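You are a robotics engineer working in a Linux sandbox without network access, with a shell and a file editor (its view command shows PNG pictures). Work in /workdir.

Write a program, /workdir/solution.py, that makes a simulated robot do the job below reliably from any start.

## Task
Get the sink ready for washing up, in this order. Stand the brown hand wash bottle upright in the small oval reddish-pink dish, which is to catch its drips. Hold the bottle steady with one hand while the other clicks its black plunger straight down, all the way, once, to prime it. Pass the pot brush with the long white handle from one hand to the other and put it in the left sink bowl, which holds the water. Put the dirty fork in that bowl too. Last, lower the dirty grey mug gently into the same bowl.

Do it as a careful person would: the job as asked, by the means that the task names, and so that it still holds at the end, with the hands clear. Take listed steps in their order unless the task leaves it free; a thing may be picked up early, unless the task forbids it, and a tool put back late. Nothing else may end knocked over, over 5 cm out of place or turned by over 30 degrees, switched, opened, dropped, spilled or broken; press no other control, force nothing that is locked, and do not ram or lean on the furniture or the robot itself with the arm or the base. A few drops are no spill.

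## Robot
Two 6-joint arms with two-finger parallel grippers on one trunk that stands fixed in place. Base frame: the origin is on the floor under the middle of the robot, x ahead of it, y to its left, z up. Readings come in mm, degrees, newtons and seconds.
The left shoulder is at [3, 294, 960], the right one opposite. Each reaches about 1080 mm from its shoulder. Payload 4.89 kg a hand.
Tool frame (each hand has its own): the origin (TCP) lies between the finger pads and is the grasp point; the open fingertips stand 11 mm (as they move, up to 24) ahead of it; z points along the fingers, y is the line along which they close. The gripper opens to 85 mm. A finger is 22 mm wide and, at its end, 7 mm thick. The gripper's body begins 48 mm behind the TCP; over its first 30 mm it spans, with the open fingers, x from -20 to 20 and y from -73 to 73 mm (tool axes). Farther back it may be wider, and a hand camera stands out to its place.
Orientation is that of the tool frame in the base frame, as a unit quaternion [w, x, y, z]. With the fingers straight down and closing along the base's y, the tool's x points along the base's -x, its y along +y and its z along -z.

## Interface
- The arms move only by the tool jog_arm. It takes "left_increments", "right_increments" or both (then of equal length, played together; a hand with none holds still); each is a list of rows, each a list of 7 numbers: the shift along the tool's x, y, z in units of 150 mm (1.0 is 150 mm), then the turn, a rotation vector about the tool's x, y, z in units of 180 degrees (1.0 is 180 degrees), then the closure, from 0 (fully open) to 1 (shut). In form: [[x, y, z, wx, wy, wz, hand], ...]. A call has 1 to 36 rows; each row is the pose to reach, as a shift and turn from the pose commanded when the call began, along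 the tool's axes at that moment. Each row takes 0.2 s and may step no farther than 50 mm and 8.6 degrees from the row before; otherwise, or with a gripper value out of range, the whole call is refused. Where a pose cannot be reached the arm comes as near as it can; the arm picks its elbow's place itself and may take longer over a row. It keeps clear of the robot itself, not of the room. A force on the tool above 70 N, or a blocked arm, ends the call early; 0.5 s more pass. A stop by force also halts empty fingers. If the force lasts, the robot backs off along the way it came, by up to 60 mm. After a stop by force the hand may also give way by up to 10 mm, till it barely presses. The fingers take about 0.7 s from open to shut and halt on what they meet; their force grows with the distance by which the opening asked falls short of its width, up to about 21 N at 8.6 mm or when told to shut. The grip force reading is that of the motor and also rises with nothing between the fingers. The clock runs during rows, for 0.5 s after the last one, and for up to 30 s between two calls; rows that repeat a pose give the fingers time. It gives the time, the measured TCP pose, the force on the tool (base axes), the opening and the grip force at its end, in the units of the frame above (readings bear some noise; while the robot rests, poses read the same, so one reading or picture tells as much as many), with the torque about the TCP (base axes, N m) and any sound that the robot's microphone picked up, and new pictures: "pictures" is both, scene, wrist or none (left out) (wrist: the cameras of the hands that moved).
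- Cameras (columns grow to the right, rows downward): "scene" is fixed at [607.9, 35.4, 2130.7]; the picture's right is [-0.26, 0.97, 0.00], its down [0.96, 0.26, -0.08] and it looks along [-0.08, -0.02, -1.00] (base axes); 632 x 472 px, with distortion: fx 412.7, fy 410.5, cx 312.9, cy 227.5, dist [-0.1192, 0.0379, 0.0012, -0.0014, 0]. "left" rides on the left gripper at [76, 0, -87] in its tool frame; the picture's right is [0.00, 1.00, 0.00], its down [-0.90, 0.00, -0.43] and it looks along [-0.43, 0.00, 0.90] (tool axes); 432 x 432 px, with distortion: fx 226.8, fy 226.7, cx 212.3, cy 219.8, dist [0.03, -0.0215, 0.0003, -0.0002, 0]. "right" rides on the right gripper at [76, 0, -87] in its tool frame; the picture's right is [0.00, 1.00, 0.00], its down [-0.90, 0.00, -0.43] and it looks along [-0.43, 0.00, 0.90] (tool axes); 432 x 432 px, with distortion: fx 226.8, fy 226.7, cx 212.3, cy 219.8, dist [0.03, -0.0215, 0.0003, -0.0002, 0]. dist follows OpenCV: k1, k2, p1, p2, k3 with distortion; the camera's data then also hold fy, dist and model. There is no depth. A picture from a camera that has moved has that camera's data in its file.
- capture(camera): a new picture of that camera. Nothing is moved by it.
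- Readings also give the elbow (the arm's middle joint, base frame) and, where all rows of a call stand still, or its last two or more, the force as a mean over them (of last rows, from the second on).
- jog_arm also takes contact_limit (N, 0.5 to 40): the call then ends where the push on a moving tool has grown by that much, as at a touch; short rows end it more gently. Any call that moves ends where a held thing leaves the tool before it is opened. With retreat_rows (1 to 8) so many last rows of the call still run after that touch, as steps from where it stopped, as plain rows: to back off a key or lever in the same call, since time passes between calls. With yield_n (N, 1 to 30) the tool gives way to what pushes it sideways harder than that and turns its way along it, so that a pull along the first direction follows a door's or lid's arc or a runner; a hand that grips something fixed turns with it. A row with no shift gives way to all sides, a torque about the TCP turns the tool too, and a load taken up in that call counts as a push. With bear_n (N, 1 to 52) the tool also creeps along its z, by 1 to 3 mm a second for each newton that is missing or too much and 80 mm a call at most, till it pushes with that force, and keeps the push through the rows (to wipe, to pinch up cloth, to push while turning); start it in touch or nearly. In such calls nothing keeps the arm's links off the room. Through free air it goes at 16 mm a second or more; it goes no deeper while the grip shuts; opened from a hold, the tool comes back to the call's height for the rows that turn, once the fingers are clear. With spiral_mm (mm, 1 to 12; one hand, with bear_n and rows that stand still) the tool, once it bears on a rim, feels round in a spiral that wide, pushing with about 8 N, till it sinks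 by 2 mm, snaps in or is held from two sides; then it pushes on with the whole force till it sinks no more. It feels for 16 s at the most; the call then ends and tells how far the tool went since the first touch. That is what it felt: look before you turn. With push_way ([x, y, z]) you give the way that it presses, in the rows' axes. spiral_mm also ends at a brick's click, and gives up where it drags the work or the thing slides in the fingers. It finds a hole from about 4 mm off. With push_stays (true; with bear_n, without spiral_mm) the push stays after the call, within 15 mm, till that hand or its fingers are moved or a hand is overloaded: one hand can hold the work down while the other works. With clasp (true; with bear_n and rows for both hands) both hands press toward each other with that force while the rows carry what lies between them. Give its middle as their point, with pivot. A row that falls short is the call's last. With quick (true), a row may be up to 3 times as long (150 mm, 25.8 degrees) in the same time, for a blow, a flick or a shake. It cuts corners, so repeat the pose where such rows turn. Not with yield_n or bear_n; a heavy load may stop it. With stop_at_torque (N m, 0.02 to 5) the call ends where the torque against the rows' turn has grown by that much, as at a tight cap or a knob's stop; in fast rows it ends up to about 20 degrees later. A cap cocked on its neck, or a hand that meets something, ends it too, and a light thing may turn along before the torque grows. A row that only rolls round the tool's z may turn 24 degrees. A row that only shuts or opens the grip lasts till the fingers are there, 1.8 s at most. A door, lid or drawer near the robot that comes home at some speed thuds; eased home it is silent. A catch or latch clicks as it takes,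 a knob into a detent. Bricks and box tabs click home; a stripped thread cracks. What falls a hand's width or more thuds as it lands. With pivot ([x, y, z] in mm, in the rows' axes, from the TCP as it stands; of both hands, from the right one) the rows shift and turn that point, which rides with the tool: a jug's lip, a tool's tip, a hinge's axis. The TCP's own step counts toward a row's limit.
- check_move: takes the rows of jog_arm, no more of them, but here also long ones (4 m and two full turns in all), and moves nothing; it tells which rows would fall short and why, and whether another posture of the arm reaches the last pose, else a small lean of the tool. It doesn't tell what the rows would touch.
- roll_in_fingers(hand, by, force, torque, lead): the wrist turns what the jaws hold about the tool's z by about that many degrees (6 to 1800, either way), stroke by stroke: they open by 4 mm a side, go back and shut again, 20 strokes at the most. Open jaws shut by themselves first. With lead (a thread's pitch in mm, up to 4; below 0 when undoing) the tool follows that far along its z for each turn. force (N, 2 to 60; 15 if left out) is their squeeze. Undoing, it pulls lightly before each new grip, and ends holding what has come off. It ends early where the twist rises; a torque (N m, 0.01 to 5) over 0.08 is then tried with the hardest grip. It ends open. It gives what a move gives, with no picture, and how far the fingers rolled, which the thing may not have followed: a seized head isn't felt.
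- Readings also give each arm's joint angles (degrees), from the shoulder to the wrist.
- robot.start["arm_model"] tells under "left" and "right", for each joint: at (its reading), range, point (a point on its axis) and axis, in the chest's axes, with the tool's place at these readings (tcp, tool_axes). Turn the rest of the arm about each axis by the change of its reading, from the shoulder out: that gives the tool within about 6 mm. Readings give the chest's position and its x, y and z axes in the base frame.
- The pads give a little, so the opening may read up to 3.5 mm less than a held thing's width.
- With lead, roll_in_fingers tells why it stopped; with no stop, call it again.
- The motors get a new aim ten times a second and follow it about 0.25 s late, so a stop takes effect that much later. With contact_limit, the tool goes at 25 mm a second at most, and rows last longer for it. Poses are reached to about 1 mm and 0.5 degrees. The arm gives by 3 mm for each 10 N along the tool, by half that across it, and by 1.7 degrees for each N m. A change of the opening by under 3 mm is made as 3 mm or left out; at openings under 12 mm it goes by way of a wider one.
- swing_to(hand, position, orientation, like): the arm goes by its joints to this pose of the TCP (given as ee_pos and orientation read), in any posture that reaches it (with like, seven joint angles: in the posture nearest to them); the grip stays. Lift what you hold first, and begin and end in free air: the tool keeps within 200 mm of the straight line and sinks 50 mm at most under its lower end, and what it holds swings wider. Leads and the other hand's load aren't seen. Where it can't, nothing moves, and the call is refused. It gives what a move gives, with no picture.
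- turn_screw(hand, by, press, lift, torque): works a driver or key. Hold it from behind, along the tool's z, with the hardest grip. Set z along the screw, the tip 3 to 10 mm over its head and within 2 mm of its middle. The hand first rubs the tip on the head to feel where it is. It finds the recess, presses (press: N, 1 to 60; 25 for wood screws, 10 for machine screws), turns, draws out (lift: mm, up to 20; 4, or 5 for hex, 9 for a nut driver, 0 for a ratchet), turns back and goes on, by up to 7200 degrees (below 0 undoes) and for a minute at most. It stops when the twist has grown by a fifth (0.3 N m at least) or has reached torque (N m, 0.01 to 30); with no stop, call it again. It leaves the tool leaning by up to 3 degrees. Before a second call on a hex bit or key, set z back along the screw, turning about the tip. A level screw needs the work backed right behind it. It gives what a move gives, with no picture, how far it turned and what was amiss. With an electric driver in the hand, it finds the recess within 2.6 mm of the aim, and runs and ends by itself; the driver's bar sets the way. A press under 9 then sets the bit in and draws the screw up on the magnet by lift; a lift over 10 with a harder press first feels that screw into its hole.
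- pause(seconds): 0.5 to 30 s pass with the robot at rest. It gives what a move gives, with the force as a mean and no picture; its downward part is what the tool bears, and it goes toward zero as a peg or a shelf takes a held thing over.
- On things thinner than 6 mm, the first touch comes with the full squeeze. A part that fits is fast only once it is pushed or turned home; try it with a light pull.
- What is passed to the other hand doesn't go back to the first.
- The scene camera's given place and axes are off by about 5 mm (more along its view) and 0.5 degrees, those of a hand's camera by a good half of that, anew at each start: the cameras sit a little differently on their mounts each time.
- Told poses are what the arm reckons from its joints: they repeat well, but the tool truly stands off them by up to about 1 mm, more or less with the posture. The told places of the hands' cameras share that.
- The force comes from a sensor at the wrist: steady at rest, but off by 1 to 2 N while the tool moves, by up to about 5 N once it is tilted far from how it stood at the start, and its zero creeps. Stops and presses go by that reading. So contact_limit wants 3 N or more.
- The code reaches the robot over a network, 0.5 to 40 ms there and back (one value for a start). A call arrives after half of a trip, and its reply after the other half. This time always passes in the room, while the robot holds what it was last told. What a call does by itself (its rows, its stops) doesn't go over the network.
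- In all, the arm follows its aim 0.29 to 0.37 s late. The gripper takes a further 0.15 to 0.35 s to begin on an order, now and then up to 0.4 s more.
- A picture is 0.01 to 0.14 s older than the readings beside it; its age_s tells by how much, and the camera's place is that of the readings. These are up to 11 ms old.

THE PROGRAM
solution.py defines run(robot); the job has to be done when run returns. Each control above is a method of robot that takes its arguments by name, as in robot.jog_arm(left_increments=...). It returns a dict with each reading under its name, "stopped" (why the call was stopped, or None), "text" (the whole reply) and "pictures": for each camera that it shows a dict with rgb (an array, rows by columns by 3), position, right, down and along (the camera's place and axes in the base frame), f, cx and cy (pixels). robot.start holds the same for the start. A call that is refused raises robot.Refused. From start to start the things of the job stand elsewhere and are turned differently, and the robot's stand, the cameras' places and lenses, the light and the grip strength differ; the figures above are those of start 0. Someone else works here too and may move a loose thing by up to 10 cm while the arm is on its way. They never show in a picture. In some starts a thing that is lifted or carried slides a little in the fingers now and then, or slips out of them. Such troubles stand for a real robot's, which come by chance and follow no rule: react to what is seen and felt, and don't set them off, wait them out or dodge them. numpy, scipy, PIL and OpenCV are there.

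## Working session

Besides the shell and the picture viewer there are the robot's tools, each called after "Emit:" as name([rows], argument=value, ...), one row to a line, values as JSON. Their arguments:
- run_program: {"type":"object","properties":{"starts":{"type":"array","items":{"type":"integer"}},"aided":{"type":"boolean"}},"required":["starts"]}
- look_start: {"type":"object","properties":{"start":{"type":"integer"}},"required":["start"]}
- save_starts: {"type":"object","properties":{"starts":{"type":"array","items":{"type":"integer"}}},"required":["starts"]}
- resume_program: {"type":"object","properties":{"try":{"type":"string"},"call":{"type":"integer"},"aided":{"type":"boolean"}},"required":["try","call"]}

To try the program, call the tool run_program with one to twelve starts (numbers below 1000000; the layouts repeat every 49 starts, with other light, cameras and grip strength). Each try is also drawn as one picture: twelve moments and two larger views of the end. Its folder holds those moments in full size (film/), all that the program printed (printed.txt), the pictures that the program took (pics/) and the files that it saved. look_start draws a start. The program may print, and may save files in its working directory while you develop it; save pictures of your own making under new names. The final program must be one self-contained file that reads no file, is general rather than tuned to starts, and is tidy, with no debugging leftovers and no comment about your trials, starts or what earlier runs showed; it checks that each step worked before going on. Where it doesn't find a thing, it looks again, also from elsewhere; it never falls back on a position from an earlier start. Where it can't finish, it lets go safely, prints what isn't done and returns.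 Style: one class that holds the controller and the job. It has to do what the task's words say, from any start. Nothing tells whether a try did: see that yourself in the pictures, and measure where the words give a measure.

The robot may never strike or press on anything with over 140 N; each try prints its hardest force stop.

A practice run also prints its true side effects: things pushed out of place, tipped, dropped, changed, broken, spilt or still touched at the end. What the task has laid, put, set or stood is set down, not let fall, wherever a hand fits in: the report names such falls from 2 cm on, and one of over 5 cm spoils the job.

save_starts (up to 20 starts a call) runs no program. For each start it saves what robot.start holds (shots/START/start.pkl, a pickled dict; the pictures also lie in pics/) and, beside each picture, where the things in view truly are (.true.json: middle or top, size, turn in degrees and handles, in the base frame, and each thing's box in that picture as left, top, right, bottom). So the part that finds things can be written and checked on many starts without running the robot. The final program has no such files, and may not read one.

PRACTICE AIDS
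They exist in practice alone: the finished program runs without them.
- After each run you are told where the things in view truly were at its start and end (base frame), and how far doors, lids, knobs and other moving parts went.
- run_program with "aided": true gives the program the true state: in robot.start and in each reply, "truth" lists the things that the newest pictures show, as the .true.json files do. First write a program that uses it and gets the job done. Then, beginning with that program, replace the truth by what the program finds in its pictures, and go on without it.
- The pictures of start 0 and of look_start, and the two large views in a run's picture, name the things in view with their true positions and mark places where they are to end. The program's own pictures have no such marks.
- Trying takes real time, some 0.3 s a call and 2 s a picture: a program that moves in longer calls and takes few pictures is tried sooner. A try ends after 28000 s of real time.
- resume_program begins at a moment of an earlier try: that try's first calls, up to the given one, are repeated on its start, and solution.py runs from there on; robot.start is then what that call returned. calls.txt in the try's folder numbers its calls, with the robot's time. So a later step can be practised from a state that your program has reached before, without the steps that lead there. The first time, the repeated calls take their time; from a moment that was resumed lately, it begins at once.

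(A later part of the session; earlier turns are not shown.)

```bash
cd /workdir && sed -n 361,700p src/3_job.py; cat dev.py; cat scen.py
```

```text
            x, y, _, radius = carried(poses, BULK[name]).T
            inside = np.min(np.minimum(130 - np.abs(x), 145 - np.abs(y)) - radius, 0)
            cost = 2 * np.exp(-inside / 14) + slant / 5
        poses, cost = poses[cost < 18], cost[cost < 18]
        taken = [carried(np.linalg.inv(self.sink) @ pose, BULK[other])
                 for other, pose in [*self.things.items(), *self.booked.items()] if other != name]
        taken = np.vstack(taken + [DRAIN] * (name != "brush")) * (1, 1, 0, 1)
        body = carried(poses, BULK[name])
        room = np.min(sphere_distance(body[..., :3] * (1, 1, 0), taken) - body[..., 3], 1)
        return self.sink @ poses, cost + 4 * np.exp(-np.maximum(room, -30) / 14)

    def best_berth(self, hand, load, berths, shunned=()):
        """The tool pose that best sets a load down in one of the berths, unlike the shunned ones, and its cost."""
        name, in_tool = load
        tools = berths[0] @ np.linalg.inv(in_tool)
        opening, spare, partner = GRIP_OPENING[name], self.spared(name), self.rest_bulk(OTHER[hand])
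        cost = berths[1] + self.effort(hand, tools)
        for distance, angle in (apart(tools, tool) for tool in shunned):
            cost = cost + 4 * (distance < 50) + 8 * (angle < 25)

        def strain(part):
            total = self.strain(hand, tools[part], opening, load, spare, partner, resting=True)
            able = np.isfinite(total)
            for clear in (shift(0, 0, HOVER) @ tools[part][able], tools[part][able] @ shift(0, 0, -STANDOFF)):
                total[able] += self.strain(hand, clear, opening, None, spare, partner) / 2
            return total

        best, total = cheapest(cost, strain, 150)
        return (None, total) if best is None else (tools[best], total)

    @staticmethod
    def spared(name):
        """The things that are no obstacle while this one is handled."""
        return ("bottle", "dish") if name == "bottle" else (name,)

    def berth_cost(self, name, aside=False):
        """A function of a hand and its grip that tells how well the thing could then be set down."""
        berths = self.berths(name, aside)
        return lambda hand, hold: self.best_berth(hand, (name, np.linalg.inv(hold)), berths)[1]

    def best_grip(self, name, hands, onward):
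        """The hand and the grip that suit both the thing's place and the `onward` cost of what follows."""
        holds, awkward = grips(name)
        tools, spare = self.things[name] @ holds, self.spared(name)
        costs, choices = [], []
        for hand in hands:
            cost = awkward + self.effort(hand, tools)
            for back, weight in ((0, 1.0), (STANDOFF / 2, 0.5), (STANDOFF, 0.5)):
                cost += weight * self.strain(hand, tools @ shift(0, 0, -back), GRIP_OPENING[name], None, spare,
                                             self.rest_bulk(OTHER[hand]))
            shortlist = np.argsort(cost)[:30]
            costs += list(cost[shortlist])
            choices += [(hand, hold) for hold in holds[shortlist]]
        best, _ = cheapest(np.array(costs), lambda part: onward(*choices[part[0]]))
        return (None, None) if best is None else choices[best]

    def grasp(self, name, hand, hold):
        """Shut a hand on a thing, looking again on the last stretch. Tells whether it holds it."""
        if hand is None:
            raise RuntimeError(f"no hand can get at the {name}")
        planned = self.things[name]

        def still_there():
            return self.spot(name, hand) and max(np.divide(apart(planned, self.things[name]), (18, 12))) < 1

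        self.park(OTHER[hand])
        self.set_fingers(hand, GRIP_OPENING[name])
        if not self.travel(hand, planned @ hold @ shift(0, 0, -STANDOFF)):
            return False
        for back in (0.45 * STANDOFF, 0.0):
            if not still_there():
                break
            untouched = self.feel(hand, self.things[name] @ hold @ shift(0, 0, -back), limit=6)
        else:
            if still_there() and apart(self.pose(hand), self.things[name] @ hold)[0] < 9:
                if not untouched:
                    self.back_off(hand, 1.5)
                self.set_fingers(hand, 0.0)
                self.load[hand] = name, np.linalg.inv(self.pose(hand)) @ self.things.pop(name)
                if self.holds(hand):
                    return True
                self.set_fingers(hand, GRIP_OPENING[name])
        self.back_off(hand, STANDOFF + place_of(np.linalg.inv(planned @ hold) @ self.pose(hand))[2])
        return False

    def lift(self, name, hand, hold):
        """Take hold of a thing and lift it. Tells whether it came along."""
        if self.grasp(name, hand, hold):
            self.line(hand, shift(0, 0, 14) @ self.pose(hand), 5)
            if self.holds(hand):
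                self.back_off(hand, 50)
        return self.holds(hand)

    def put_down(self, hand, aside=False):
        """Carry the load to a berth and let go of it there. Tells whether it did; if not, the load has slipped out."""
        name, shunned = self.load[hand][0], []
        while self.holds(hand):
            self.park(OTHER[hand])
            goal, _ = self.best_berth(hand, self.load[hand], self.berths(name, aside), shunned)
            if goal is None or len(shunned) == TRIES:
                raise RuntimeError(f"there is no place within reach for the {name}")
            if self.travel(hand, shift(0, 0, HOVER) @ goal):
                if self.lower(hand, goal, 9 + 3 * len(shunned), name == "bottle" and not aside):
                    self.release(hand)
                    return True
                self.line(hand, shift(0, 0, place_of(goal - self.pose(hand))[2] + HOVER) @ self.pose(hand), 8)
            shunned.append(goal)
        return False

    def lower(self, hand, goal, leeway, into_dish):
        """Lower the load till it rests, at most `leeway` above its berth. The other hand watches the dish."""
        def dish_offset():
            if not (watched and self.spot("dish", OTHER[hand])):
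                return np.zeros(3)
            return place_of(self.things["dish"] - self.pose(hand) @ self.load[hand][1]) * (1, 1, 0)

        watched = into_dish and self.look_at(OTHER[hand], place_of(self.things["dish"]) + [0, 0, 50], FROM_THE_SIDE)
        for height in (HOVER - 10, 20)[:1 + watched]:
            offset = dish_offset()
            if length(offset) > 20:
                return False
            goal = shift(*offset) @ goal
            self.line(hand, shift(0, 0, height) @ goal, 5)
        afloat = self.load[hand][0] == "brush" and place_of(goal)[2] < COUNTER
        for _ in range(2):
            self.feel(hand, shift(0, 0, 0 if afloat else -12) @ goal, pace=3)
            if not self.holds(hand):
                return False
            if place_of(self.pose(hand) - goal)[2] < 4:
                break
        return place_of(self.pose(hand) - goal)[2] < leeway and length(dish_offset()) < 15

    def release(self, hand):
        name, in_tool = self.load[hand]
        self.things[name], self.load[hand] = self.pose(hand) @ in_tool, None
        self.set_fingers(hand, GRIP_OPENING[name])
        self.back_off(hand)

    def move(self, name, aside=False):
        """Find a thing, take it to its berth and set it down. Tells whether that went well."""
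        self.find(name)
        hand, hold = self.best_grip(name, HANDS, self.berth_cost(name, aside))
        return self.lift(name, hand, hold) and self.put_down(hand, aside)

    # ---- the steps

    def bottle_in_dish(self):
        if not self.spot("dish", self.find("bottle")):
            self.find("dish")
        return length(place_of(self.things["bottle"] - self.things["dish"])[:2]) < 18

    def stand_bottle(self):
        self.find("dish")
        return self.move("bottle") and self.bottle_in_dish()

    def keep_bottle_standing(self):
        return self.bottle_in_dish() or self.stand_bottle()

    def presses(self, holder, hold, bottle):
        """Tool poses of the other hand with its shut fingertips on the plunger, and their cost."""
        heading, dip = grid(np.arange(0, 360, 15), (90, 80, 70))
        tools = shift(*place_of(bottle @ shift(0, 0, PUMP_TOP))) @ pointing(heading, dip) @ shift(0, 0, -fingertip(0))
        partner = self.bulk(holder, bottle @ hold, 26.0)
        strain = sum(self.strain(OTHER[holder], shift(0, 0, rise) @ tools, 0.0, None, ("bottle",), partner)
                     for rise in (-PUMP_STROKE, 50))
        return tools, strain + (90 - dip) / 5

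    def press(self, holder):
        """Push the plunger of the held bottle down with the other hand. Tells whether it went all the way."""
        presser, in_tool = OTHER[holder], self.load[holder][1]
        tools, cost = self.presses(holder, np.linalg.inv(in_tool), self.pose(holder) @ in_tool)
        touch = tools[np.argmin(cost + self.effort(presser, tools))]
        self.set_fingers(presser, 0.0)
        if not self.travel(presser, shift(0, 0, 50) @ touch):
            return False
        self.line(presser, shift(0, 0, 3) @ touch, 6)
        idle, downward = self.force(presser), -self.pose(presser)[2, :3]
        self.play(presser, self.pose(presser)[None].repeat(15, 0), bear_n=26, push_way=downward.tolist())
        depth, push = place_of(touch - self.pose(presser))[2], (self.force(presser) - idle)[2]
        self.line(presser, shift(0, 0, 50) @ touch, 8)
        return -3 < depth - PUMP_STROKE < 8 and push > 18

    def prime_pump(self):
        if not self.keep_bottle_standing():
            return False
        bottle = self.things["bottle"]
        holder, hold = self.best_grip("bottle", HANDS, lambda hand, hold: self.presses(hand, hold, bottle)[1].min())
        if not self.grasp("bottle", holder, hold):
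            return False
        try:
            pressed = self.press(holder)
            self.park(OTHER[holder])
        finally:
            self.release(holder)
        return pressed

    def tail_grips(self, taker):
        """The grips with which a hand may take the brush over by its tail, and their cost up to its berth."""
        roll, lean = grid((-15, 0, 15), (-10, -22, -34, -46, -58))
        holds, onward = handle_grips(-78, 0, roll, lean, 5), self.berth_cost("brush")
        return holds, np.abs(roll) / 30 + np.abs(lean) / 40 + [onward(taker, hold) for hold in holds]

    def best_meeting(self, giver, in_tool, holds, onward):
        """The cost of the best way to pass the brush on, the brush's pose for it and the taker's grip."""
        taker = OTHER[giver]
        middle = np.clip(self.in_sink_frame(np.zeros((1, 3)))[0, 1], -60, 400)
        x, y, z, yaw = grid((-190, -110), np.arange(middle + 90, min(middle - 100, 0), -90), (1000, 1110),
                            np.arange(0, 360, 20))
        brushes = self.sink @ shift(x, y, z) @ turn("z", yaw)
        tools = brushes @ np.linalg.inv(in_tool)
        cost = self.strain(giver, tools, 15.0, ("brush", in_tool), ("brush",), self.rest_bulk(taker))
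        cost += length(np.c_[x + 110, y, z - 1000]) / 80 + self.whim(len(cost))  # best low over the bowl, as it drips

        def taking(i):
            partner = np.vstack([self.bulk(giver, tools[i], 15.0), carried(brushes[i], BULK["brush"][-2:])])
            return onward + sum(self.strain(taker, brushes[i] @ holds @ shift(0, 0, -back), GRIP_OPENING["brush"],
                                            None, ("brush",), partner) for back in (0, STANDOFF))

        best, total = cheapest(cost + onward.min(), lambda part: taking(part[0]).min() - onward.min())
        return (total, None, None) if best is None else (total, brushes[best], holds[np.argmin(taking(best))])

    def pass_brush(self, giver):
        """Hand the brush over in the air. Tells whether the other hand has it; if not, it has slipped out."""
        taker, in_tool = OTHER[giver], self.load[giver][1]
        self.set_fingers(taker, GRIP_OPENING["brush"])
        for _ in range(TRIES):
            self.park(taker)
            _, brush, hold = self.best_meeting(giver, in_tool, *self.tail_grips(taker))
            if brush is None:
                break
            met = (self.travel(giver, brush @ np.linalg.inv(in_tool))
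                   and self.travel(taker, brush @ hold @ shift(0, 0, -STANDOFF)))
            if not self.holds(giver):
                return False
            if met and self.take_over(taker, hold):
                self.taker, self.load[giver] = taker, None
                self.set_fingers(giver, GRIP_OPENING["brush"])
                self.back_off(giver)
                self.park(giver)
                return self.holds(taker)
            self.failures += 1
        raise RuntimeError("the other hand got no hold on the brush")

    def take_over(self, taker, hold):
        """Shut a hand on the brush that the other one holds out, or draw back if it is not between the fingers."""
        brush = self.pose(OTHER[taker]) @ self.load[OTHER[taker]][1]
        self.feel(taker, brush @ hold, limit=6)
        if apart(self.pose(taker), brush @ hold)[0] < 8:
            self.set_fingers(taker, 0.0)
            if HELD_WIDTH["brush"][0] < self.width(taker) < HELD_WIDTH["brush"][1]:
                self.load[taker] = "brush", np.linalg.inv(self.pose(taker)) @ brush
                return True
            self.set_fingers(taker, GRIP_OPENING["brush"])
        self.line(taker, brush @ hold @ shift(0, 0, -STANDOFF), 12)
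        return False

    def book_mug_berth(self):
        """Keep the best place for the mug free of the brush and the fork."""
        if "mug" in self.things:
            hand, hold = self.best_grip("mug", HANDS, self.berth_cost("mug"))
            if hand:
                in_tool = np.linalg.inv(hold)
                self.booked["mug"] = self.best_berth(hand, ("mug", in_tool), self.berths("mug"))[0] @ in_tool

    def move_brush(self):
        if self.taker:  # it slipped out after the pass, and must not go back to the first hand
            return self.put_in_bowl("brush", [self.taker])
        self.book_mug_berth()
        self.find("brush")
        takes = {hand: self.tail_grips(OTHER[hand]) for hand in HANDS}
        giver, hold = self.best_grip("brush", HANDS,
                                     lambda hand, hold: self.best_meeting(hand, np.linalg.inv(hold), *takes[hand])[0])
        if giver is None:  # only the hand that must take it over gets at it: that one first lays it out for the other
            self.move("brush", aside=True)
            return False
        return (self.lift("brush", giver, hold) and self.pass_brush(giver) and self.put_down(self.taker)
                and self.settled("brush", self.taker))

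    def put_in_bowl(self, name, hands=HANDS):
        """Set a thing down in the left bowl. One that has slipped into it is taken up again and set down."""
        self.find(name)
        hand, hold = self.best_grip(name, hands, self.berth_cost(name))
        if hand is None and self.in_bowl(name):
            print(f"The {name} has slipped into the left bowl, and no hand can get at it to set it down anew.")
            return True
        return self.lift(name, hand, hold) and self.put_down(hand) and self.settled(name, hand)

    def in_bowl(self, name):
        return name in self.things and bowl_inset(self.last_place(name), "left") > 0

    def settled(self, name, hand):
        """Look into the left bowl to see how its contents have settled. Tells whether the thing is among them."""
        if self.look_at(hand, place_of(self.sink) + [0, 0, WATER]):
            for thing in filter(self.in_bowl, ("brush", "fork", "mug")):
                self.spot(thing, hand)
        return self.in_bowl(name)

    def let_go(self):
        """Set down whatever is still held, on the counter or else on what lies below it."""
        for hand in HANDS:
            with contextlib.suppress(RuntimeError):
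                if self.load[hand]:
                    self.put_down(hand, aside=True)
            if self.load[hand]:
                self.feel(hand, shift(0, 0, BOWL_FLOOR - place_of(self.pose(hand))[2]) @ self.pose(hand))
                self.release(hand)

    def run(self):
        steps = [("stand the bottle in the dish", self.stand_bottle),
                 ("prime the pump", self.prime_pump),
                 ("pass the brush into the left bowl", self.move_brush),
                 ("put the fork into the left bowl", lambda: self.put_in_bowl("fork")),
                 ("lower the mug into the left bowl", lambda: self.put_in_bowl("mug")),
                 ("see that the bottle still stands in the dish", self.keep_bottle_standing)]
        try:
            self.survey()
            while steps:
                if steps[0][1]():
                    print("Done:", steps.pop(0)[0])
                    self.failures = 0
                elif self.failures < TRIES:
                    self.failures += 1
                else:
                    raise RuntimeError("try after try has failed")
            for hand in HANDS:
                self.park(hand)
        except (RuntimeError, self.robot.Refused) as trouble:
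            print(f"Stopped: {trouble}.")
            print("Not done:", "; ".join(words for words, _ in steps) or "clearing the hands away")
            self.let_go()


def run(robot):
    SinkJob(robot).run()


# ======================= DEV OVERLAY =======================
import pickle as _pk, time as _tm, json as _js, sys as _sys
np.set_printoptions(precision=1, suppress=True, linewidth=200)
_LOG=[]; _print=print
def print(*a,**k):
    t=' '.join(str(x) for x in a); _LOG.append(t)
    if MOCK: _print(t)
    else:
        open('log.txt','a').write(t+'\n')
        if t.startswith(('Stopped','Not done','calls','SUM')): _print(t[:260])
_NAMES={'bottle':'hand wash bottle','dish':'trinket dish','brush':'pot brush','fork':'dirty fork','mug':'dirty mug'}
def _things(rep):
    t=rep.get('truth')
    if t is None: return {}
    return {x['name']:x for x in (t['things'] if isinstance(t,dict) else t)}
def true_pose(name,t):
    P=shift(t['centre'][0],t['centre'][1],t['foot_top_z'][0])@turn('z',t['yaw'])
    if name=='mug': P=P@shift(-19,0,0)
    if name=='brush': P=P@shift(0,-6,0); P[2,3]=t['centre'][2]-6
    return P
def tilt_of(pose): return np.degrees(np.arccos(np.clip(pose[..., 2, 2], -1, 1)))
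def _p(P): return f"{place_of(P)} yaw {heading_of(P):.0f} tilt {tilt_of(P):.0f}"
class Spy:
    def __init__(s,r): s.r=r; s.start=r.start; s.Refused=r.Refused; s.n=0; s.truth=_things(r.start); s.job=None; s.t0=_tm.time()
    def __getattr__(s,k):
        f=getattr(s.r,k)
        def g(**kw):
            rep=f(**kw); s.n+=1
            s.fresh=_things(rep); s.truth.update(s.fresh)
            if k=='capture': s.pic=rep['pictures'][kw['camera']]
            if k=='jog_arm':
                for h in HANDS:
                    if h+'_increments' in kw:
                        rows=kw[h+'_increments']; o={a:b for a,b in kw.items() if 'incr' not in a}
                        fr=_sys._getframe(1); st=[]
                        while fr and len(st)<5 and fr.f_code.co_name!='run': st.append(fr.f_code.co_name); fr=fr.f_back
                        snd=[x for x in rep['text'].split('\n') if 'sound' in x.lower() or 'heard' in x.lower()]
                        print(f"#{s.n} t{rep['t']:.1f} {h[0].upper()} {'<'.join(st[1:])} n{len(rows)} {o or ''} p{np.array(rep[h+'_ee_pos'])} F{np.array(rep[h+'_contact_force'])} M{np.round(rep[h+'_moment'],2).tolist()} w{rep[h+'_width']} g{rep[h+'_grip_force']} {rep['stopped'] or ''} {snd or ''}")
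            return rep
        return g
class DevJob(SinkJob):
    def play(self,hand,poses,**o):
        ok=super().play(hand,poses,**o)
        d,a=apart(self.pose(hand),poses[-1])
        if ok and (d>3 or a>1.5): print(f'   off by {d:.1f} mm {a:.1f} deg q',self.joints(hand),'want',arm_joints(hand,poses[-1]))
        if not ok and 'contact_limit' not in o: 
            print('SUM !!! NOT OK',self.robot.n,hand,round(d),round(a),self.reading['stopped']); print(self.reading['text'])
            if not MOCK: _pk.dump((hand,poses,self.pose(hand)),open(f'notok_{self.robot.n}.pkl','wb'))
        return ok
    def route(self,hand,goal,margin):
        t=_tm.process_time(); w=super().route(hand,goal,margin); t=_tm.process_time()-t
        if w is None or t>4: print(f'   route {hand} margin {margin} {"FAILED" if w is None else "ok"} {t:.1f}s')
        return w
    def best_grip(self,name,hands,onward):
        t=_tm.process_time(); h,hold=super().best_grip(name,hands,onward)
        if h:
            T=self.things[name]@hold; g=self.gaps(h,arm_joints(h,T),GRIP_OPENING[name],None,(name,'dish'),self.rest_bulk(OTHER[h])); print(f'   {"book" if _sys._getframe(1).f_code.co_name=="book_mug_berth" else "grip"} {name} {h} gaps {g[:22].min():.0f} {g[22:30].min():.0f} {g[30:].min():.0f} z{T[:3,2]*100} x{T[:3,0]*100} q{arm_joints(h,T)} {_tm.process_time()-t:.1f}s')
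        return h,hold
    def best_berth(self,hand,load,berths,shunned=()):
        T,c=super().best_berth(hand,load,berths,shunned)
        if _sys._getframe(1).f_code.co_name=='put_down' and np.isfinite(c):
            B=np.linalg.inv(self.sink)@T@load[1]; q=arm_joints(hand,T); g=self.gaps(hand,q,GRIP_OPENING[load[0]],None,('dish',))
            rel=wrap(heading_of(T@load[1])-heading_of(self.things['dish']),180) if load[0]=='bottle' else heading_of(B)
            b=carried(T@load[1],BULK[load[0]]); o=np.vstack([carried(P,BULK[n]) for n,P in self.things.items()])*(1,1,0,1); sep=np.min(sphere_distance(b[:,:3]*(1,1,0),o)-b[:,3])
            print(('SUM again' if shunned else '')+f'   berth {load[0]} {hand} K{place_of(B).round()} yaw {rel:.0f} tilt {tilt_of(B):.0f} cost {c:.1f} sep {sep:.0f} armgap {g[:22].min():.0f} q{q.round()}')
        return T,c
    def label(self,tag,name,cam,pic,extra=None):
        if MOCK: return
        _pk.dump(dict(pic=pic,truth=self.robot.fresh,all=dict(self.robot.truth),sink=self.sink,cam=cam,name=name,things=dict(self.things),load=dict(self.load),mount=dict(self.mount),
                      tools={h:self.pose(h) for h in HANDS},width={h:self.width(h) for h in HANDS},extra=extra),open(f'lab_{self.robot.n:03d}_{tag}_{name}_{cam}.pkl','wb'))
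    def find_sink(self):
        super().find_sink(); b=self.robot.truth.get('left sink bowl')
        print('   sink',flat(self.sink),b and b['top'],'mount',self.mount)
    def spot(self,name,hand,around=None):
        before=self.things.get(name); keep=dict(self.things); t0=_tm.process_time(); r=super().spot(name,hand,around); now=self.things; self.things=keep
        self.label('spot' if around is None else 'find',name,hand,self.robot.pic,(_FOUND[0],_FOUND[1],around)); self.things=now
        t=self.robot.fresh.get(_NAMES[name]); P=_FOUND[0]; msg=f'#{self.robot.n} spot {name} {hand} {"ok" if r else "NO"} match {_FOUND[1]:.1f} {_tm.process_time()-t0:.1f}s'
        if P is not None: msg+=f' K{flat(np.linalg.inv(self.sink)@P)}'
        big=not r
        if r and before is not None:
            d,a=apart(before,self.things[name]); msg+=f' moved {d:.1f} {a:.0f}'; big=d>15 and bowl_inset(self.last_place(name),'left')<0
        if t and P is not None:
            E=np.linalg.inv(true_pose(name,t))@P; msg+=f' err {place_of(E)} {heading_of(E):.0f} tilt {t["tilt"]}'; big|=r and length(place_of(E)[:2])>12
        print(('SUM ' if big else '')+msg)
        return r
    def holds(self,hand):
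        name=self.load[hand] and self.load[hand][0]; r=super().holds(hand)
        if name and not r: print('SUM lost',name,'call',self.robot.n,'w',self.width(hand),'at',_p(np.linalg.inv(self.sink)@self.things[name]))
        return r
    def lower(self,hand,goal,*a):
        r=super().lower(hand,goal,*a); print(('' if r else 'SUM')+f'   lowered {r} {place_of(self.pose(hand)-goal)}'); return r
    def prime_pump(self):
        r=super().prime_pump()
        if not r: print('SUM prime failed',self.robot.n)
        return r
_FOUND=[None,0]; _locate=locate
def locate(*a,**k):
    _FOUND[:]=_locate(*a,**k); return tuple(_FOUND)
MOCK=False
def run(robot):
    job=DevJob(Spy(robot)); job.run()
    print('calls',job.robot.n,'t',job.reading['t'],'real',round(_tm.time()-job.robot.t0),'cpu',round(_tm.process_time()))


# ======================= DROP SCENARIO (dev only) =======================
class DropJob(DevJob):
    fuse=None; queue=()
    def play(self,hand,poses,**o):
        if self.load[hand] and self.opening[hand]==0 and self.queue and 'contact_limit' not in o and _sys._getframe(1).f_code.co_name=='travel':
            name,who=self.queue[0]
            if name==self.load[hand][0] and (who=='any' or (who=='taker')==(hand==self.taker)):
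                self.queue.pop(0); k=max(1,int(len(poses)*self.dice.uniform(0.05,0.85)))
                super().play(hand,poses[:k]); self.opening[hand]=45.
                super().play(hand,poses[np.minimum(np.arange(k,k+3),len(poses)-1)]); self.opening[hand]=0.
                super().play(hand,self.pose(hand)[None].repeat(2,0)); print('SUM inject',name,hand,k,'of',len(poses)); return False
        return super().play(hand,poses,**o)
    def run(self):
        self.dice=np.random.default_rng(int(abs(self.reading['left_ee_pos'][0]*100+self.reading['right_ee_pos'][1]*1000)+self.robot.start['pictures']['left']['rgb'].sum()))
        self.survey()
        for step,q in ((self.move_brush,[('brush','giver'),('brush','taker')]),(lambda: self.put_in_bowl('fork'),[('fork','any'),('fork','any')])):
            self.queue=q; self.failures=0
            try:
                while not step():
                    self.failures+=1
                    if self.failures>TRIES: raise RuntimeError('too many')
                print('SUM done after',self.failures)
            except RuntimeError as e: print('SUM FAIL',e); self.let_go()
        for h in HANDS: self.park(h)
def run(robot):
    job=DropJob(Spy(robot)); job.run()
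    print('calls',job.robot.n,'t',job.reading['t'],'real',round(_tm.time()-job.robot.t0),'cpu',round(_tm.process_time()))
```

```bash
cd /workdir && cat vw.py; cat vt.py; ls runs | tail -30; nproc
```

```text
# true / false scores in the left bowl under changed tolls: python3 vw.py name
exec(open('vt.py').read().split("if __name__")[0])
import multiprocessing as mp
name=sys.argv[1]; BASE=[o.copy() for o in OUTLINES[name]]
SET=eval(sys.argv[2])
def variant(k,m,l=1):
    O=[o.copy() for o in BASE]
    for o in O: o['cues']*=np.array([1,l,m,m,k],'f4')
    return O
def one(f):
    d=L(f); v=prepare(d['pic'],screens(d)); S=d['sink']; R=np.random.default_rng(0); out=[]
    known=d['things'].get(name); P=None
    if known is not None and bowl_inset(place_of(np.linalg.inv(S)@known),'left')>0:
        P=S@shift(-12,-62,750)@turn('z',91) if '015_start93' in f and name=='fork' else known
        if '015_start93' not in f or name!='fork':
            if d['name']==name and d['extra'][1]>3 and length(place_of(d['extra'][0]-known)[:2])<45: P=d['extra'][0]
    ag=agreement
    for par in SET:
        OUTLINES[name]=variant(*par); st=np.nan
        inb=lambda poses: bowl_inset(place_of(np.linalg.inv(S)@poses),'left')>20
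        try:
            if P is not None:
                st=climb(lambda s,b: ag(OUTLINES[name],S@lying(name,s),[v],b),np.tile(flat(np.linalg.inv(S)@P),(3,1)),(5,5,4),2.5,R)[1]
            def ag2(o,poses,views,blur):
                r=ag(o,poses,views,blur)-99*~inb(poses)
                if P is not None:
                    E=np.linalg.inv(P)@poses; r-=99*((np.abs(E[:,1,3])<18)&(np.abs(wrap(heading_of(E)))<18)&(np.abs(E[:,0,3])<25))
                return r
            globals()['agreement']=ag2
            F,sf=locate(name,[v],S,(-12,0),170,R)
        finally: globals()['agreement']=ag
        E=np.linalg.inv(P)@F if P is not None else shift(999,999,0)
        out.append((st,sf,abs(E[1,3])<18 and abs(wrap(heading_of(E),180))<18))
    return f,out
fs=[]
for f in sorted(glob.glob('runs/01[2-9]*/lab_*_spot_brush_*')+glob.glob('runs/015_start93/lab_1[12][079]_find*')+glob.glob('runs/015_start93/lab_132*')):
    d=pickle.load(open(f,'rb'))
    if 'brush' in d['things'] and bowl_inset(place_of(np.linalg.inv(d['sink'])@d['things']['brush']),'left')>0: fs.append(f)
fs=[f for i,f in enumerate(fs) if i%2==0 or '_start93' in f]
with mp.Pool(2) as p: res=p.map(one,fs)
A=np.array([o for f,o in res],float)
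for i,par in enumerate(SET):
    t=A[:,i,0]; fl=A[:,i,1]; al=A[:,i,2]>0; ok=np.isfinite(t)
    print(par,'true n',ok.sum(),'pct0/10/25/50',np.percentile(t[ok],[0,10,25,50]),'| false (elsewhere) pct50/90/100',np.percentile(fl[~al],[50,90,100]),'| along the thing',al.sum(),np.percentile(fl[al],[50,100]) if al.any() else '','true>false',np.sum(t[ok]>fl[ok]),'| 93:',t[[('_start93' in f) for f,o in res]])
import os; os.environ['OMP_NUM_THREADS']=os.environ['OPENBLAS_NUM_THREADS']='1'
import sys,glob,pickle,time
exec(open('src/1_head.py').read()+open('src/2_vision.py').read()+open('src/3_job.py').read()+open('dev.py').read())
print=_print; cv2.setNumThreads(1)
from mont import mont
if not OUTLINES: exec(open('shapes.py').read())
CAL=pickle.load(open('v/cal.pkl','rb'))
def L(f):
    d=pickle.load(open(f,'rb')); s=int(f.split('start')[1].split('/')[0])
    if d['cam'] in HANDS:
        e=d['mount'][d['cam']] if 'mount' in d else CAL[s,d['cam']][0]
        d['pic']=dict(d['pic'],position=np.array(d['pic']['position'])+d['tools'][d['cam']][:3,:3]@e)
    return d
def screens(d,but=None):
    S=[]
    for h in HANDS:
        T=d['tools'][h]; S+=[arm_frames(h,arm_joints(h,T))[1],carried(T,gripper_spheres(d['width'][h]))]
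    if but=='dish':
        if 'bottle' in d['things']: S.append(carried(d['things']['bottle'],BULK['bottle']))
        for h in HANDS:
            if d['load'][h]: S.append(carried(d['tools'][h]@d['load'][h][1],BULK[d['load'][h][0]]))
    S=np.vstack(S); return S[np.isfinite(S).all(1)]
def truth(d,name=None):
    name=name or d['name']; t=d['truth'].get(_NAMES[name]) if d['truth'] else None
    return None if t is None else true_pose(name,t)
def und(pic):
    K=np.array([[pic["f"], 0, pic["cx"]], [0, pic.get("fy", pic["f"]), pic["cy"]], [0, 0, 1]])
    return cv2.undistort(np.ascontiguousarray(pic['rgb']),K,np.array(pic['dist']))[...,::-1].copy()
def draw(pic,view,name,pose,size=300,crop=True,mask=False,gain=True):
    im=und(pic); O=max(OUTLINES[name],key=lambda o:agreement([o],pose[None],[view],.8)[0]); px,dp,n,sh=trace(O,pose[None],view); c=cues_at(O,pose[None],view,0.8); w=-c[...,4]; v=(c*O['cues'])[...,:4].sum(-1)/np.maximum(np.abs(O['cues'][:,:4]).sum(1),1e-6)
    px=px[:,0].T; n=n[:,0].T; ok=w[0]>0
    if mask: im[np.isfinite(view['hidden'])]//=2; im[np.isfinite(view['hidden']),0]+=60
    if crop and ok.any(): lo,hi=px[ok].min(0),px[ok].max(0); c=(lo+hi)/2; r=max((hi-lo).max()*0.6,30)
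    else: c=np.array(im.shape[1::-1])/2; r=max(im.shape)/2
    s=size/(2*r); M=np.array([[s,0,size/2-s*c[0]],[0,s,size/2-s*c[1]]]); im=cv2.warpAffine(im,M,(size,size),flags=cv2.INTER_CUBIC)
    if gain: im=np.clip(im*min(2.5,230/max(np.percentile(im,97),1)),0,255).astype(np.uint8)
    for p,nn,vv in zip(px[ok],n[ok],v[0][ok]):
        q=(p-c)*s+size/2; t=np.array([-nn[1],nn[0]])*2.5
        cv2.line(im,tuple(((q-t)*16).astype(int).tolist()),tuple(((q+t)*16).astype(int).tolist()),(0,255,0) if vv>0.4 else (0,255,255) if vv>0 else (0,0,255),1,cv2.LINE_AA,4)
    return im
def tag(f): return f.split('start')[1][:-4].replace('lab_','')
if __name__=='__main__':
    fs=[f for p in sys.argv[3:] for f in sorted(glob.glob(p))]; ims=[];T=[]
    for f in fs:
        d=L(f); P=truth(d)
        if P is None: continue
        v=prepare(d['pic'],screens(d,d['name'])); ims.append(draw(d['pic'],v,d['name'],P,int(sys.argv[2]))); T.append(tag(f)+' %.2f'%agreement(OUTLINES[d['name']],P[None],[v],0.8)[0])
    mont(ims,'v/a.png',int(sys.argv[1]),1,T)
015_start91
015_start92
015_start93
015_start94
016_start93
017_start93
018_start93
019_start93
020_start26
020_start30
020_start85
020_start88
020_start93
020_start94
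021_start26
021_start30
021_start84
021_start88
021_start93
021_start94
022_start0
022_start1
022_start10
022_start2
022_start3
022_start4
022_start5
022_start6
022_start7
022_start9
2
```

```bash
cd /workdir && grep -v "^#[0-9]* t[0-9]" runs/022_start5/log.txt | cut -c1-220 | head -120; cat runs/022_start5/printed.txt | tail -30
```

```text
   sink [586.6 -42.7   0.1] [588.0, -45.0, 751.0] mount {'left': array([ 0.1, -1.1, -0.9]), 'right': array([-2.5,  1.6, -0. ])}
#6 spot mug left ok match 19.6 0.7s K[-224.   546.2   89.2] err [-0.9  0.7  0. ] 1 tilt 0
#8 spot dish left ok match 11.6 0.3s K[-240.   421.2  148.2] err [-0.2 -0.   0. ] 179 tilt 0
#10 spot bottle left ok match 11.7 0.4s K[244.2 182.2 -68.8] err [-1.1  0.5  0. ] -155 tilt 0
SUM #13 spot fork right NO match 2.7 3.4s K[ -36.3 -159.8  178.9] err [ 289.4 -254.4 -160. ] 85 tilt 0
#16 spot fork left ok match 5.8 3.4s K[-269.3 -470.    93.8] err [-4.3 -0.9  0. ] -0 tilt 0
   book mug left gaps 42 60 41 z[   0.   -0. -100.] x[-100.     1.3   -0. ] q[-34.8 -29.4 132.1 102.7  90.  -35.5] 4.9s
#19 spot brush right ok match 9.9 2.2s K[  -0.6 -485.1   12. ] err [-3.3  0.8  0. ] 0 tilt 11
   grip brush right gaps 40 2 12 z[-13.6  -2.9 -99. ] x[ 96.8  20.8 -13.9] q[-24.   28.9 112.3 134.7  94.7 144.2] 15.3s
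#22 spot brush right ok match 10.5 1.3s K[   5.1 -483.7   12.6] moved 5.9 1 err [2.6 1.  0. ] 1 tilt 11
#24 spot brush right ok match 12.2 1.2s K[   5.5 -484.4   11.9] moved 0.8 1 err [2.8 0.2 0. ] -0 tilt 11
#26 spot brush right ok match 12.3 1.1s K[   4.7 -484.5   11.7] moved 0.7 0 err [2.1 0.3 0. ] -0 tilt 11
SUM inject brush right 15 of 44
SUM lost brush call 33 w 0.0 at [-124.3 -391.6 1048.1] yaw 81 tilt 0
   book mug left gaps 39 63 47 z[   0.   -0. -100.] x[-96.3  27.1  -0. ] q[-36.2 -31.3 132.9 101.7  90.  -51.9] 4.4s
SUM #35 spot brush right ok match 6.5 2.0s K[  -8.1 -465.    38.5] moved 315.6 42 err [-0.3 -2.   1. ] 4 tilt 11
   grip brush right gaps 47 3 23 z[  -0.   -0. -100.] x[78.1 62.4 -0. ] q[-24.7  26.  119.8 145.8  90.  116.7] 12.2s
#38 spot brush right ok match 10.2 1.3s K[  -7.9 -461.3   34.1] moved 3.7 4 err [2. 1. 1.] -1 tilt 11
#40 spot brush right ok match 11.4 1.1s K[  -7.3 -461.3   34.2] moved 0.6 0 err [2.4 0.6 1. ] -1 tilt 11
#42 spot brush right ok match 11.6 1.4s K[  -7.3 -461.2   34.3] moved 0.1 0 err [2.5 0.7 1. ] -1 tilt 11
   berth brush left K[ 22.  44. 796.] yaw 45 tilt 0 cost 4.6 sep 119 armgap 31 q[ 44.  44.  89. 134. 124.  88.]
SUM inject brush left 12 of 18
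SUM lost brush call 56 w 0.0 at [  6.   49.4 862.2] yaw 47 tilt 0
SUM #59 spot brush left ok match 5.3 2.0s K[  2.6 154.7   2.1] moved 122.4 45 err [199.   77.6   4. ] -54 tilt 10
   grip brush left gaps 10 3 8 z[ -2.1  53.  -84.8] x[99.9  3.9 -0. ] q[  28.7   39.9   87.9  110.   117.  -144.8] 0.2s
SUM #62 spot brush left ok match 5.7 0.8s K[  8.1 154.4  -0.3] moved 5.4 2 err [201.8  72.9   4. ] -56 tilt 10
SUM #64 spot brush left ok match 7.1 0.8s K[ 10.3 154.    0.3] moved 2.3 1 err [202.8  70.8   4. ] -56 tilt 10
SUM #66 spot brush left ok match 5.4 0.8s K[ 13.7 154.1  -0.1] moved 3.4 0 err [204.7  68.1   4. ] -56 tilt 10
SUM #69 spot brush left ok match 4.2 1.9s K[  7.3 157.2   0.1] moved 7.1 0 err [203.7  75.2   4. ] -56 tilt 10
   grip brush left gaps 9 -0 5 z[-14.1  52.4 -84. ] x[ 99.    7.7 -11.8] q[  27.    42.5   81.8  100.8  113.8 -145.5] 0.2s
SUM #71 spot brush left ok match 8.2 0.8s K[ 69.  136.2  -0.4] moved 65.2 0 err [220.9  12.2   4. ] -56 tilt 10
SUM #74 spot brush left ok match 7.7 1.8s K[ 32.1 161.1  -0.2] moved 44.6 0 err [220.8  56.8   4. ] -56 tilt 10
The brush has slipped into the left bowl, and no hand can get at it to set it down anew.
SUM done after 4
#77 spot fork right ok match 11.0 2.7s K[-270.5 -465.    93.8] moved 5.2 0 err [0.9 0.  0. ] -0 tilt 0
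   grip fork right gaps 34 1 17 z[-20.7  -1.4 -97.8] x[  6.9 -99.8  -0. ] q[ -39.3  -22.4  136.9  105.6   98.2 -132.6] 4.6s
#80 spot fork right ok match 8.5 1.1s K[-270.9 -465.3   93.4] moved 0.5 0 err [0.6 0.4 0. ] -0 tilt 0
#82 spot fork right ok match 8.7 1.2s K[-270.4 -464.4   93.7] moved 1.0 0 err [ 1.4 -0.1  0. ] -0 tilt 0
#84 spot fork right ok match 10.6 1.2s K[-271.  -465.3   93.4] moved 1.0 0 err [0.6 0.5 0. ] -0 tilt 0
   berth fork right K[ 88.   0. 750.] yaw -90 tilt 0 cost 8.7 sep 34 armgap 29 q[ 22.  42.  93. 146.  95. 112.]
SUM inject fork right 13 of 34
SUM lost fork call 90 w 0.0 at [-107.1  -82.4  949.2] yaw 11 tilt 0
#92 spot fork right ok match 16.6 2.3s K[ -42.5 -116.9  176.5] moved 212.2 165 err [-4.3  1.5 -1. ] -0 tilt 1
   grip fork right gaps 51 1 20 z[ -1.2 -20.8 -97.8] x[-99.8   5.9  -0. ] q[ 19.7  30.4 110.2 135.9 101.   23.5] 5.6s
#95 spot fork right ok match 11.0 1.0s K[ -43.  -118.5  174.9] moved 1.7 2 err [-3.9  3.1 -1. ] -2 tilt 1
#97 spot fork right ok match 11.3 0.9s K[ -38.5 -119.7  175.7] moved 4.7 1 err [-8.5  4.  -1. ] -1 tilt 1
#99 spot fork right ok match 7.5 1.3s K[ -37.5 -119.4  174.4] moved 1.0 1 err [-9.5  3.7 -1. ] -3 tilt 1
   berth fork right K[ 88.   0. 750.] yaw -105 tilt 0 cost 8.8 sep 31 armgap 35 q[ 23.  43.  92. 144.  97. -53.]
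SUM inject fork right 7 of 16
SUM lost fork call 105 w 0.0 at [ 50.7 -33.7 800.8] yaw -130 tilt 0
#107 spot fork right ok match 14.1 3.3s K[  11.   -38.1 -163.7] moved 64.6 34 err [-0.7 -0.   1. ] 0 tilt 2
   grip fork right gaps 44 2 22 z[   0.    0. -100.] x[-95.9 -28.3  -0. ] q[ 20.1  36.2 100.6 136.8  90.    3.6] 6.8s
#110 spot fork right ok match 13.7 1.4s K[  10.9  -38.8 -163.4] moved 0.7 0 err [-0.4  0.6  1. ] 1 tilt 2
SUM #112 spot fork right ok match 6.1 1.1s K[  58.7  -77.8 -166.9] moved 61.7 3 err [-12.4   8.6   0. ] -5 tilt 2
#115 spot fork right ok match 12.9 2.3s K[  46.4  -72.9 -161.9] moved 13.2 5 err [-2.2  0.2  0. ] 0 tilt 2
   grip fork right gaps 44 2 22 z[   0.    0. -100.] x[-95.  -31.3  -0. ] q[ 16.1  37.5  98.1 135.6  90.   -2.2] 4.1s
#117 spot fork right ok match 15.3 1.0s K[  45.2  -73.5 -162.2] moved 1.3 0 err [-0.9  0.4  0. ] -0 tilt 2
#119 spot fork right ok match 10.7 1.1s K[  48.5  -72.7 -162.5] moved 3.4 0 err [-4.3  0.6  0. ] -0 tilt 2
SUM #121 spot fork right ok match 8.3 0.9s K[  58.8  -69.2 -162.1] moved 10.9 0 err [-15.1   0.4   0. ] 0 tilt 2
#124 spot fork right ok match 17.2 2.4s K[  44.9  -72.6 -162.1] moved 14.3 0 err [-0.8 -0.6  0. ] -0 tilt 2
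   grip fork right gaps 44 2 22 z[   0.    0. -100.] x[-95.1 -30.8  -0. ] q[ 16.1  37.4  98.3 135.7  90.   -1.8] 3.6s
#126 spot fork right ok match 14.3 1.0s K[  47.6  -73.2 -162.2] moved 2.8 0 err [-3.3  0.8  0. ] -0 tilt 2
#128 spot fork right ok match 10.8 1.1s K[  49.6  -71.9 -162.1] moved 2.4 0 err [-5.6  0.2  0. ] -0 tilt 2
SUM #130 spot fork right ok match 9.3 1.1s K[  57.5  -69.6 -162.1] moved 8.1 0 err [-13.7   0.4   0. ] 0 tilt 2
   berth fork right K[ 88.   0. 750.] yaw 90 tilt 0 cost 9.6 sep 31 armgap 50 q[ 22.  46.  82. 128.  90. 112.]
SUM   lowered False [-0.1  0.  10.5]
SUM again   berth fork right K[-66.  44. 750.] yaw -120 tilt 0 cost 10.1 sep 21 armgap 56 q[ 30.  34. 104. 138.  90. -30.]
   lowered True [ 0.3  0.5 -0.4]
#145 spot brush right ok match 12.2 0.9s K[ 27.3 125.4  -9.6] moved 36.1 9 err [-6.5 -3.   4. ] -4 tilt 10
#146 spot fork right ok match 12.0 1.0s K[ -73.8   38.3 -119.5] moved 10.4 1 err [-3.3 -3.3  0. ] 1 tilt 2
SUM done after 4
calls 147 t 446.7 real 1100 cpu 147
SUM #13 spot fork right NO match 2.7 3.4s K[ -36.3 -159.8  178.9] err [ 289.4 -254.4 -160. ] 85 tilt 0
SUM inject brush right 15 of 44
SUM lost brush call 33 w 0.0 at [-124.3 -391.6 1048.1] yaw 81 tilt 0
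SUM #35 spot brush right ok match 6.5 2.0s K[  -8.1 -465.    38.5] moved 315.6 42 err [-0.3 -2.   1. ] 4 tilt 11
SUM inject brush left 12 of 18
SUM lost brush call 56 w 0.0 at [  6.   49.4 862.2] yaw 47 tilt 0
SUM #59 spot brush left ok match 5.3 2.0s K[  2.6 154.7   2.1] moved 122.4 45 err [199.   77.6   4. ] -54 tilt 10
SUM #62 spot brush left ok match 5.7 0.8s K[  8.1 154.4  -0.3] moved 5.4 2 err [201.8  72.9   4. ] -56 tilt 10
SUM #64 spot brush left ok match 7.1 0.8s K[ 10.3 154.    0.3] moved 2.3 1 err [202.8  70.8   4. ] -56 tilt 10
SUM #66 spot brush left ok match 5.4 0.8s K[ 13.7 154.1  -0.1] moved 3.4 0 err [204.7  68.1   4. ] -56 tilt 10
SUM #69 spot brush left ok match 4.2 1.9s K[  7.3 157.2   0.1] moved 7.1 0 err [203.7  75.2   4. ] -56 tilt 10
SUM #71 spot brush left ok match 8.2 0.8s K[ 69.  136.2  -0.4] moved 65.2 0 err [220.9  12.2   4. ] -56 tilt 10
SUM #74 spot brush left ok match 7.7 1.8s K[ 32.1 161.1  -0.2] moved 44.6 0 err [220.8  56.8   4. ] -56 tilt 10
SUM done after 4
SUM inject fork right 13 of 34
SUM lost fork call 90 w 0.0 at [-107.1  -82.4  949.2] yaw 11 tilt 0
SUM inject fork right 7 of 16
SUM lost fork call 105 w 0.0 at [ 50.7 -33.7 800.8] yaw -130 tilt 0
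SUM #112 spot fork right ok match 6.1 1.1s K[  58.7  -77.8 -166.9] moved 61.7 3 err [-12.4   8.6   0. ] -5 tilt 2
SUM #121 spot fork right ok match 8.3 0.9s K[  58.8  -69.2 -162.1] moved 10.9 0 err [-15.1   0.4   0. ] 0 tilt 2
SUM #130 spot fork right ok match 9.3 1.1s K[  57.5  -69.6 -162.1] moved 8.1 0 err [-13.7   0.4   0. ] 0 tilt 2
SUM   lowered False [-0.1  0.  10.5]
SUM again   berth fork right K[-66.  44. 750.] yaw -120 tilt 0 cost 10.1 sep 21 armgap 56 q[ 30.  34. 104. 138.  90. -30.]
SUM done after 4
calls 147 t 446.7 real 1100 cpu 147
```

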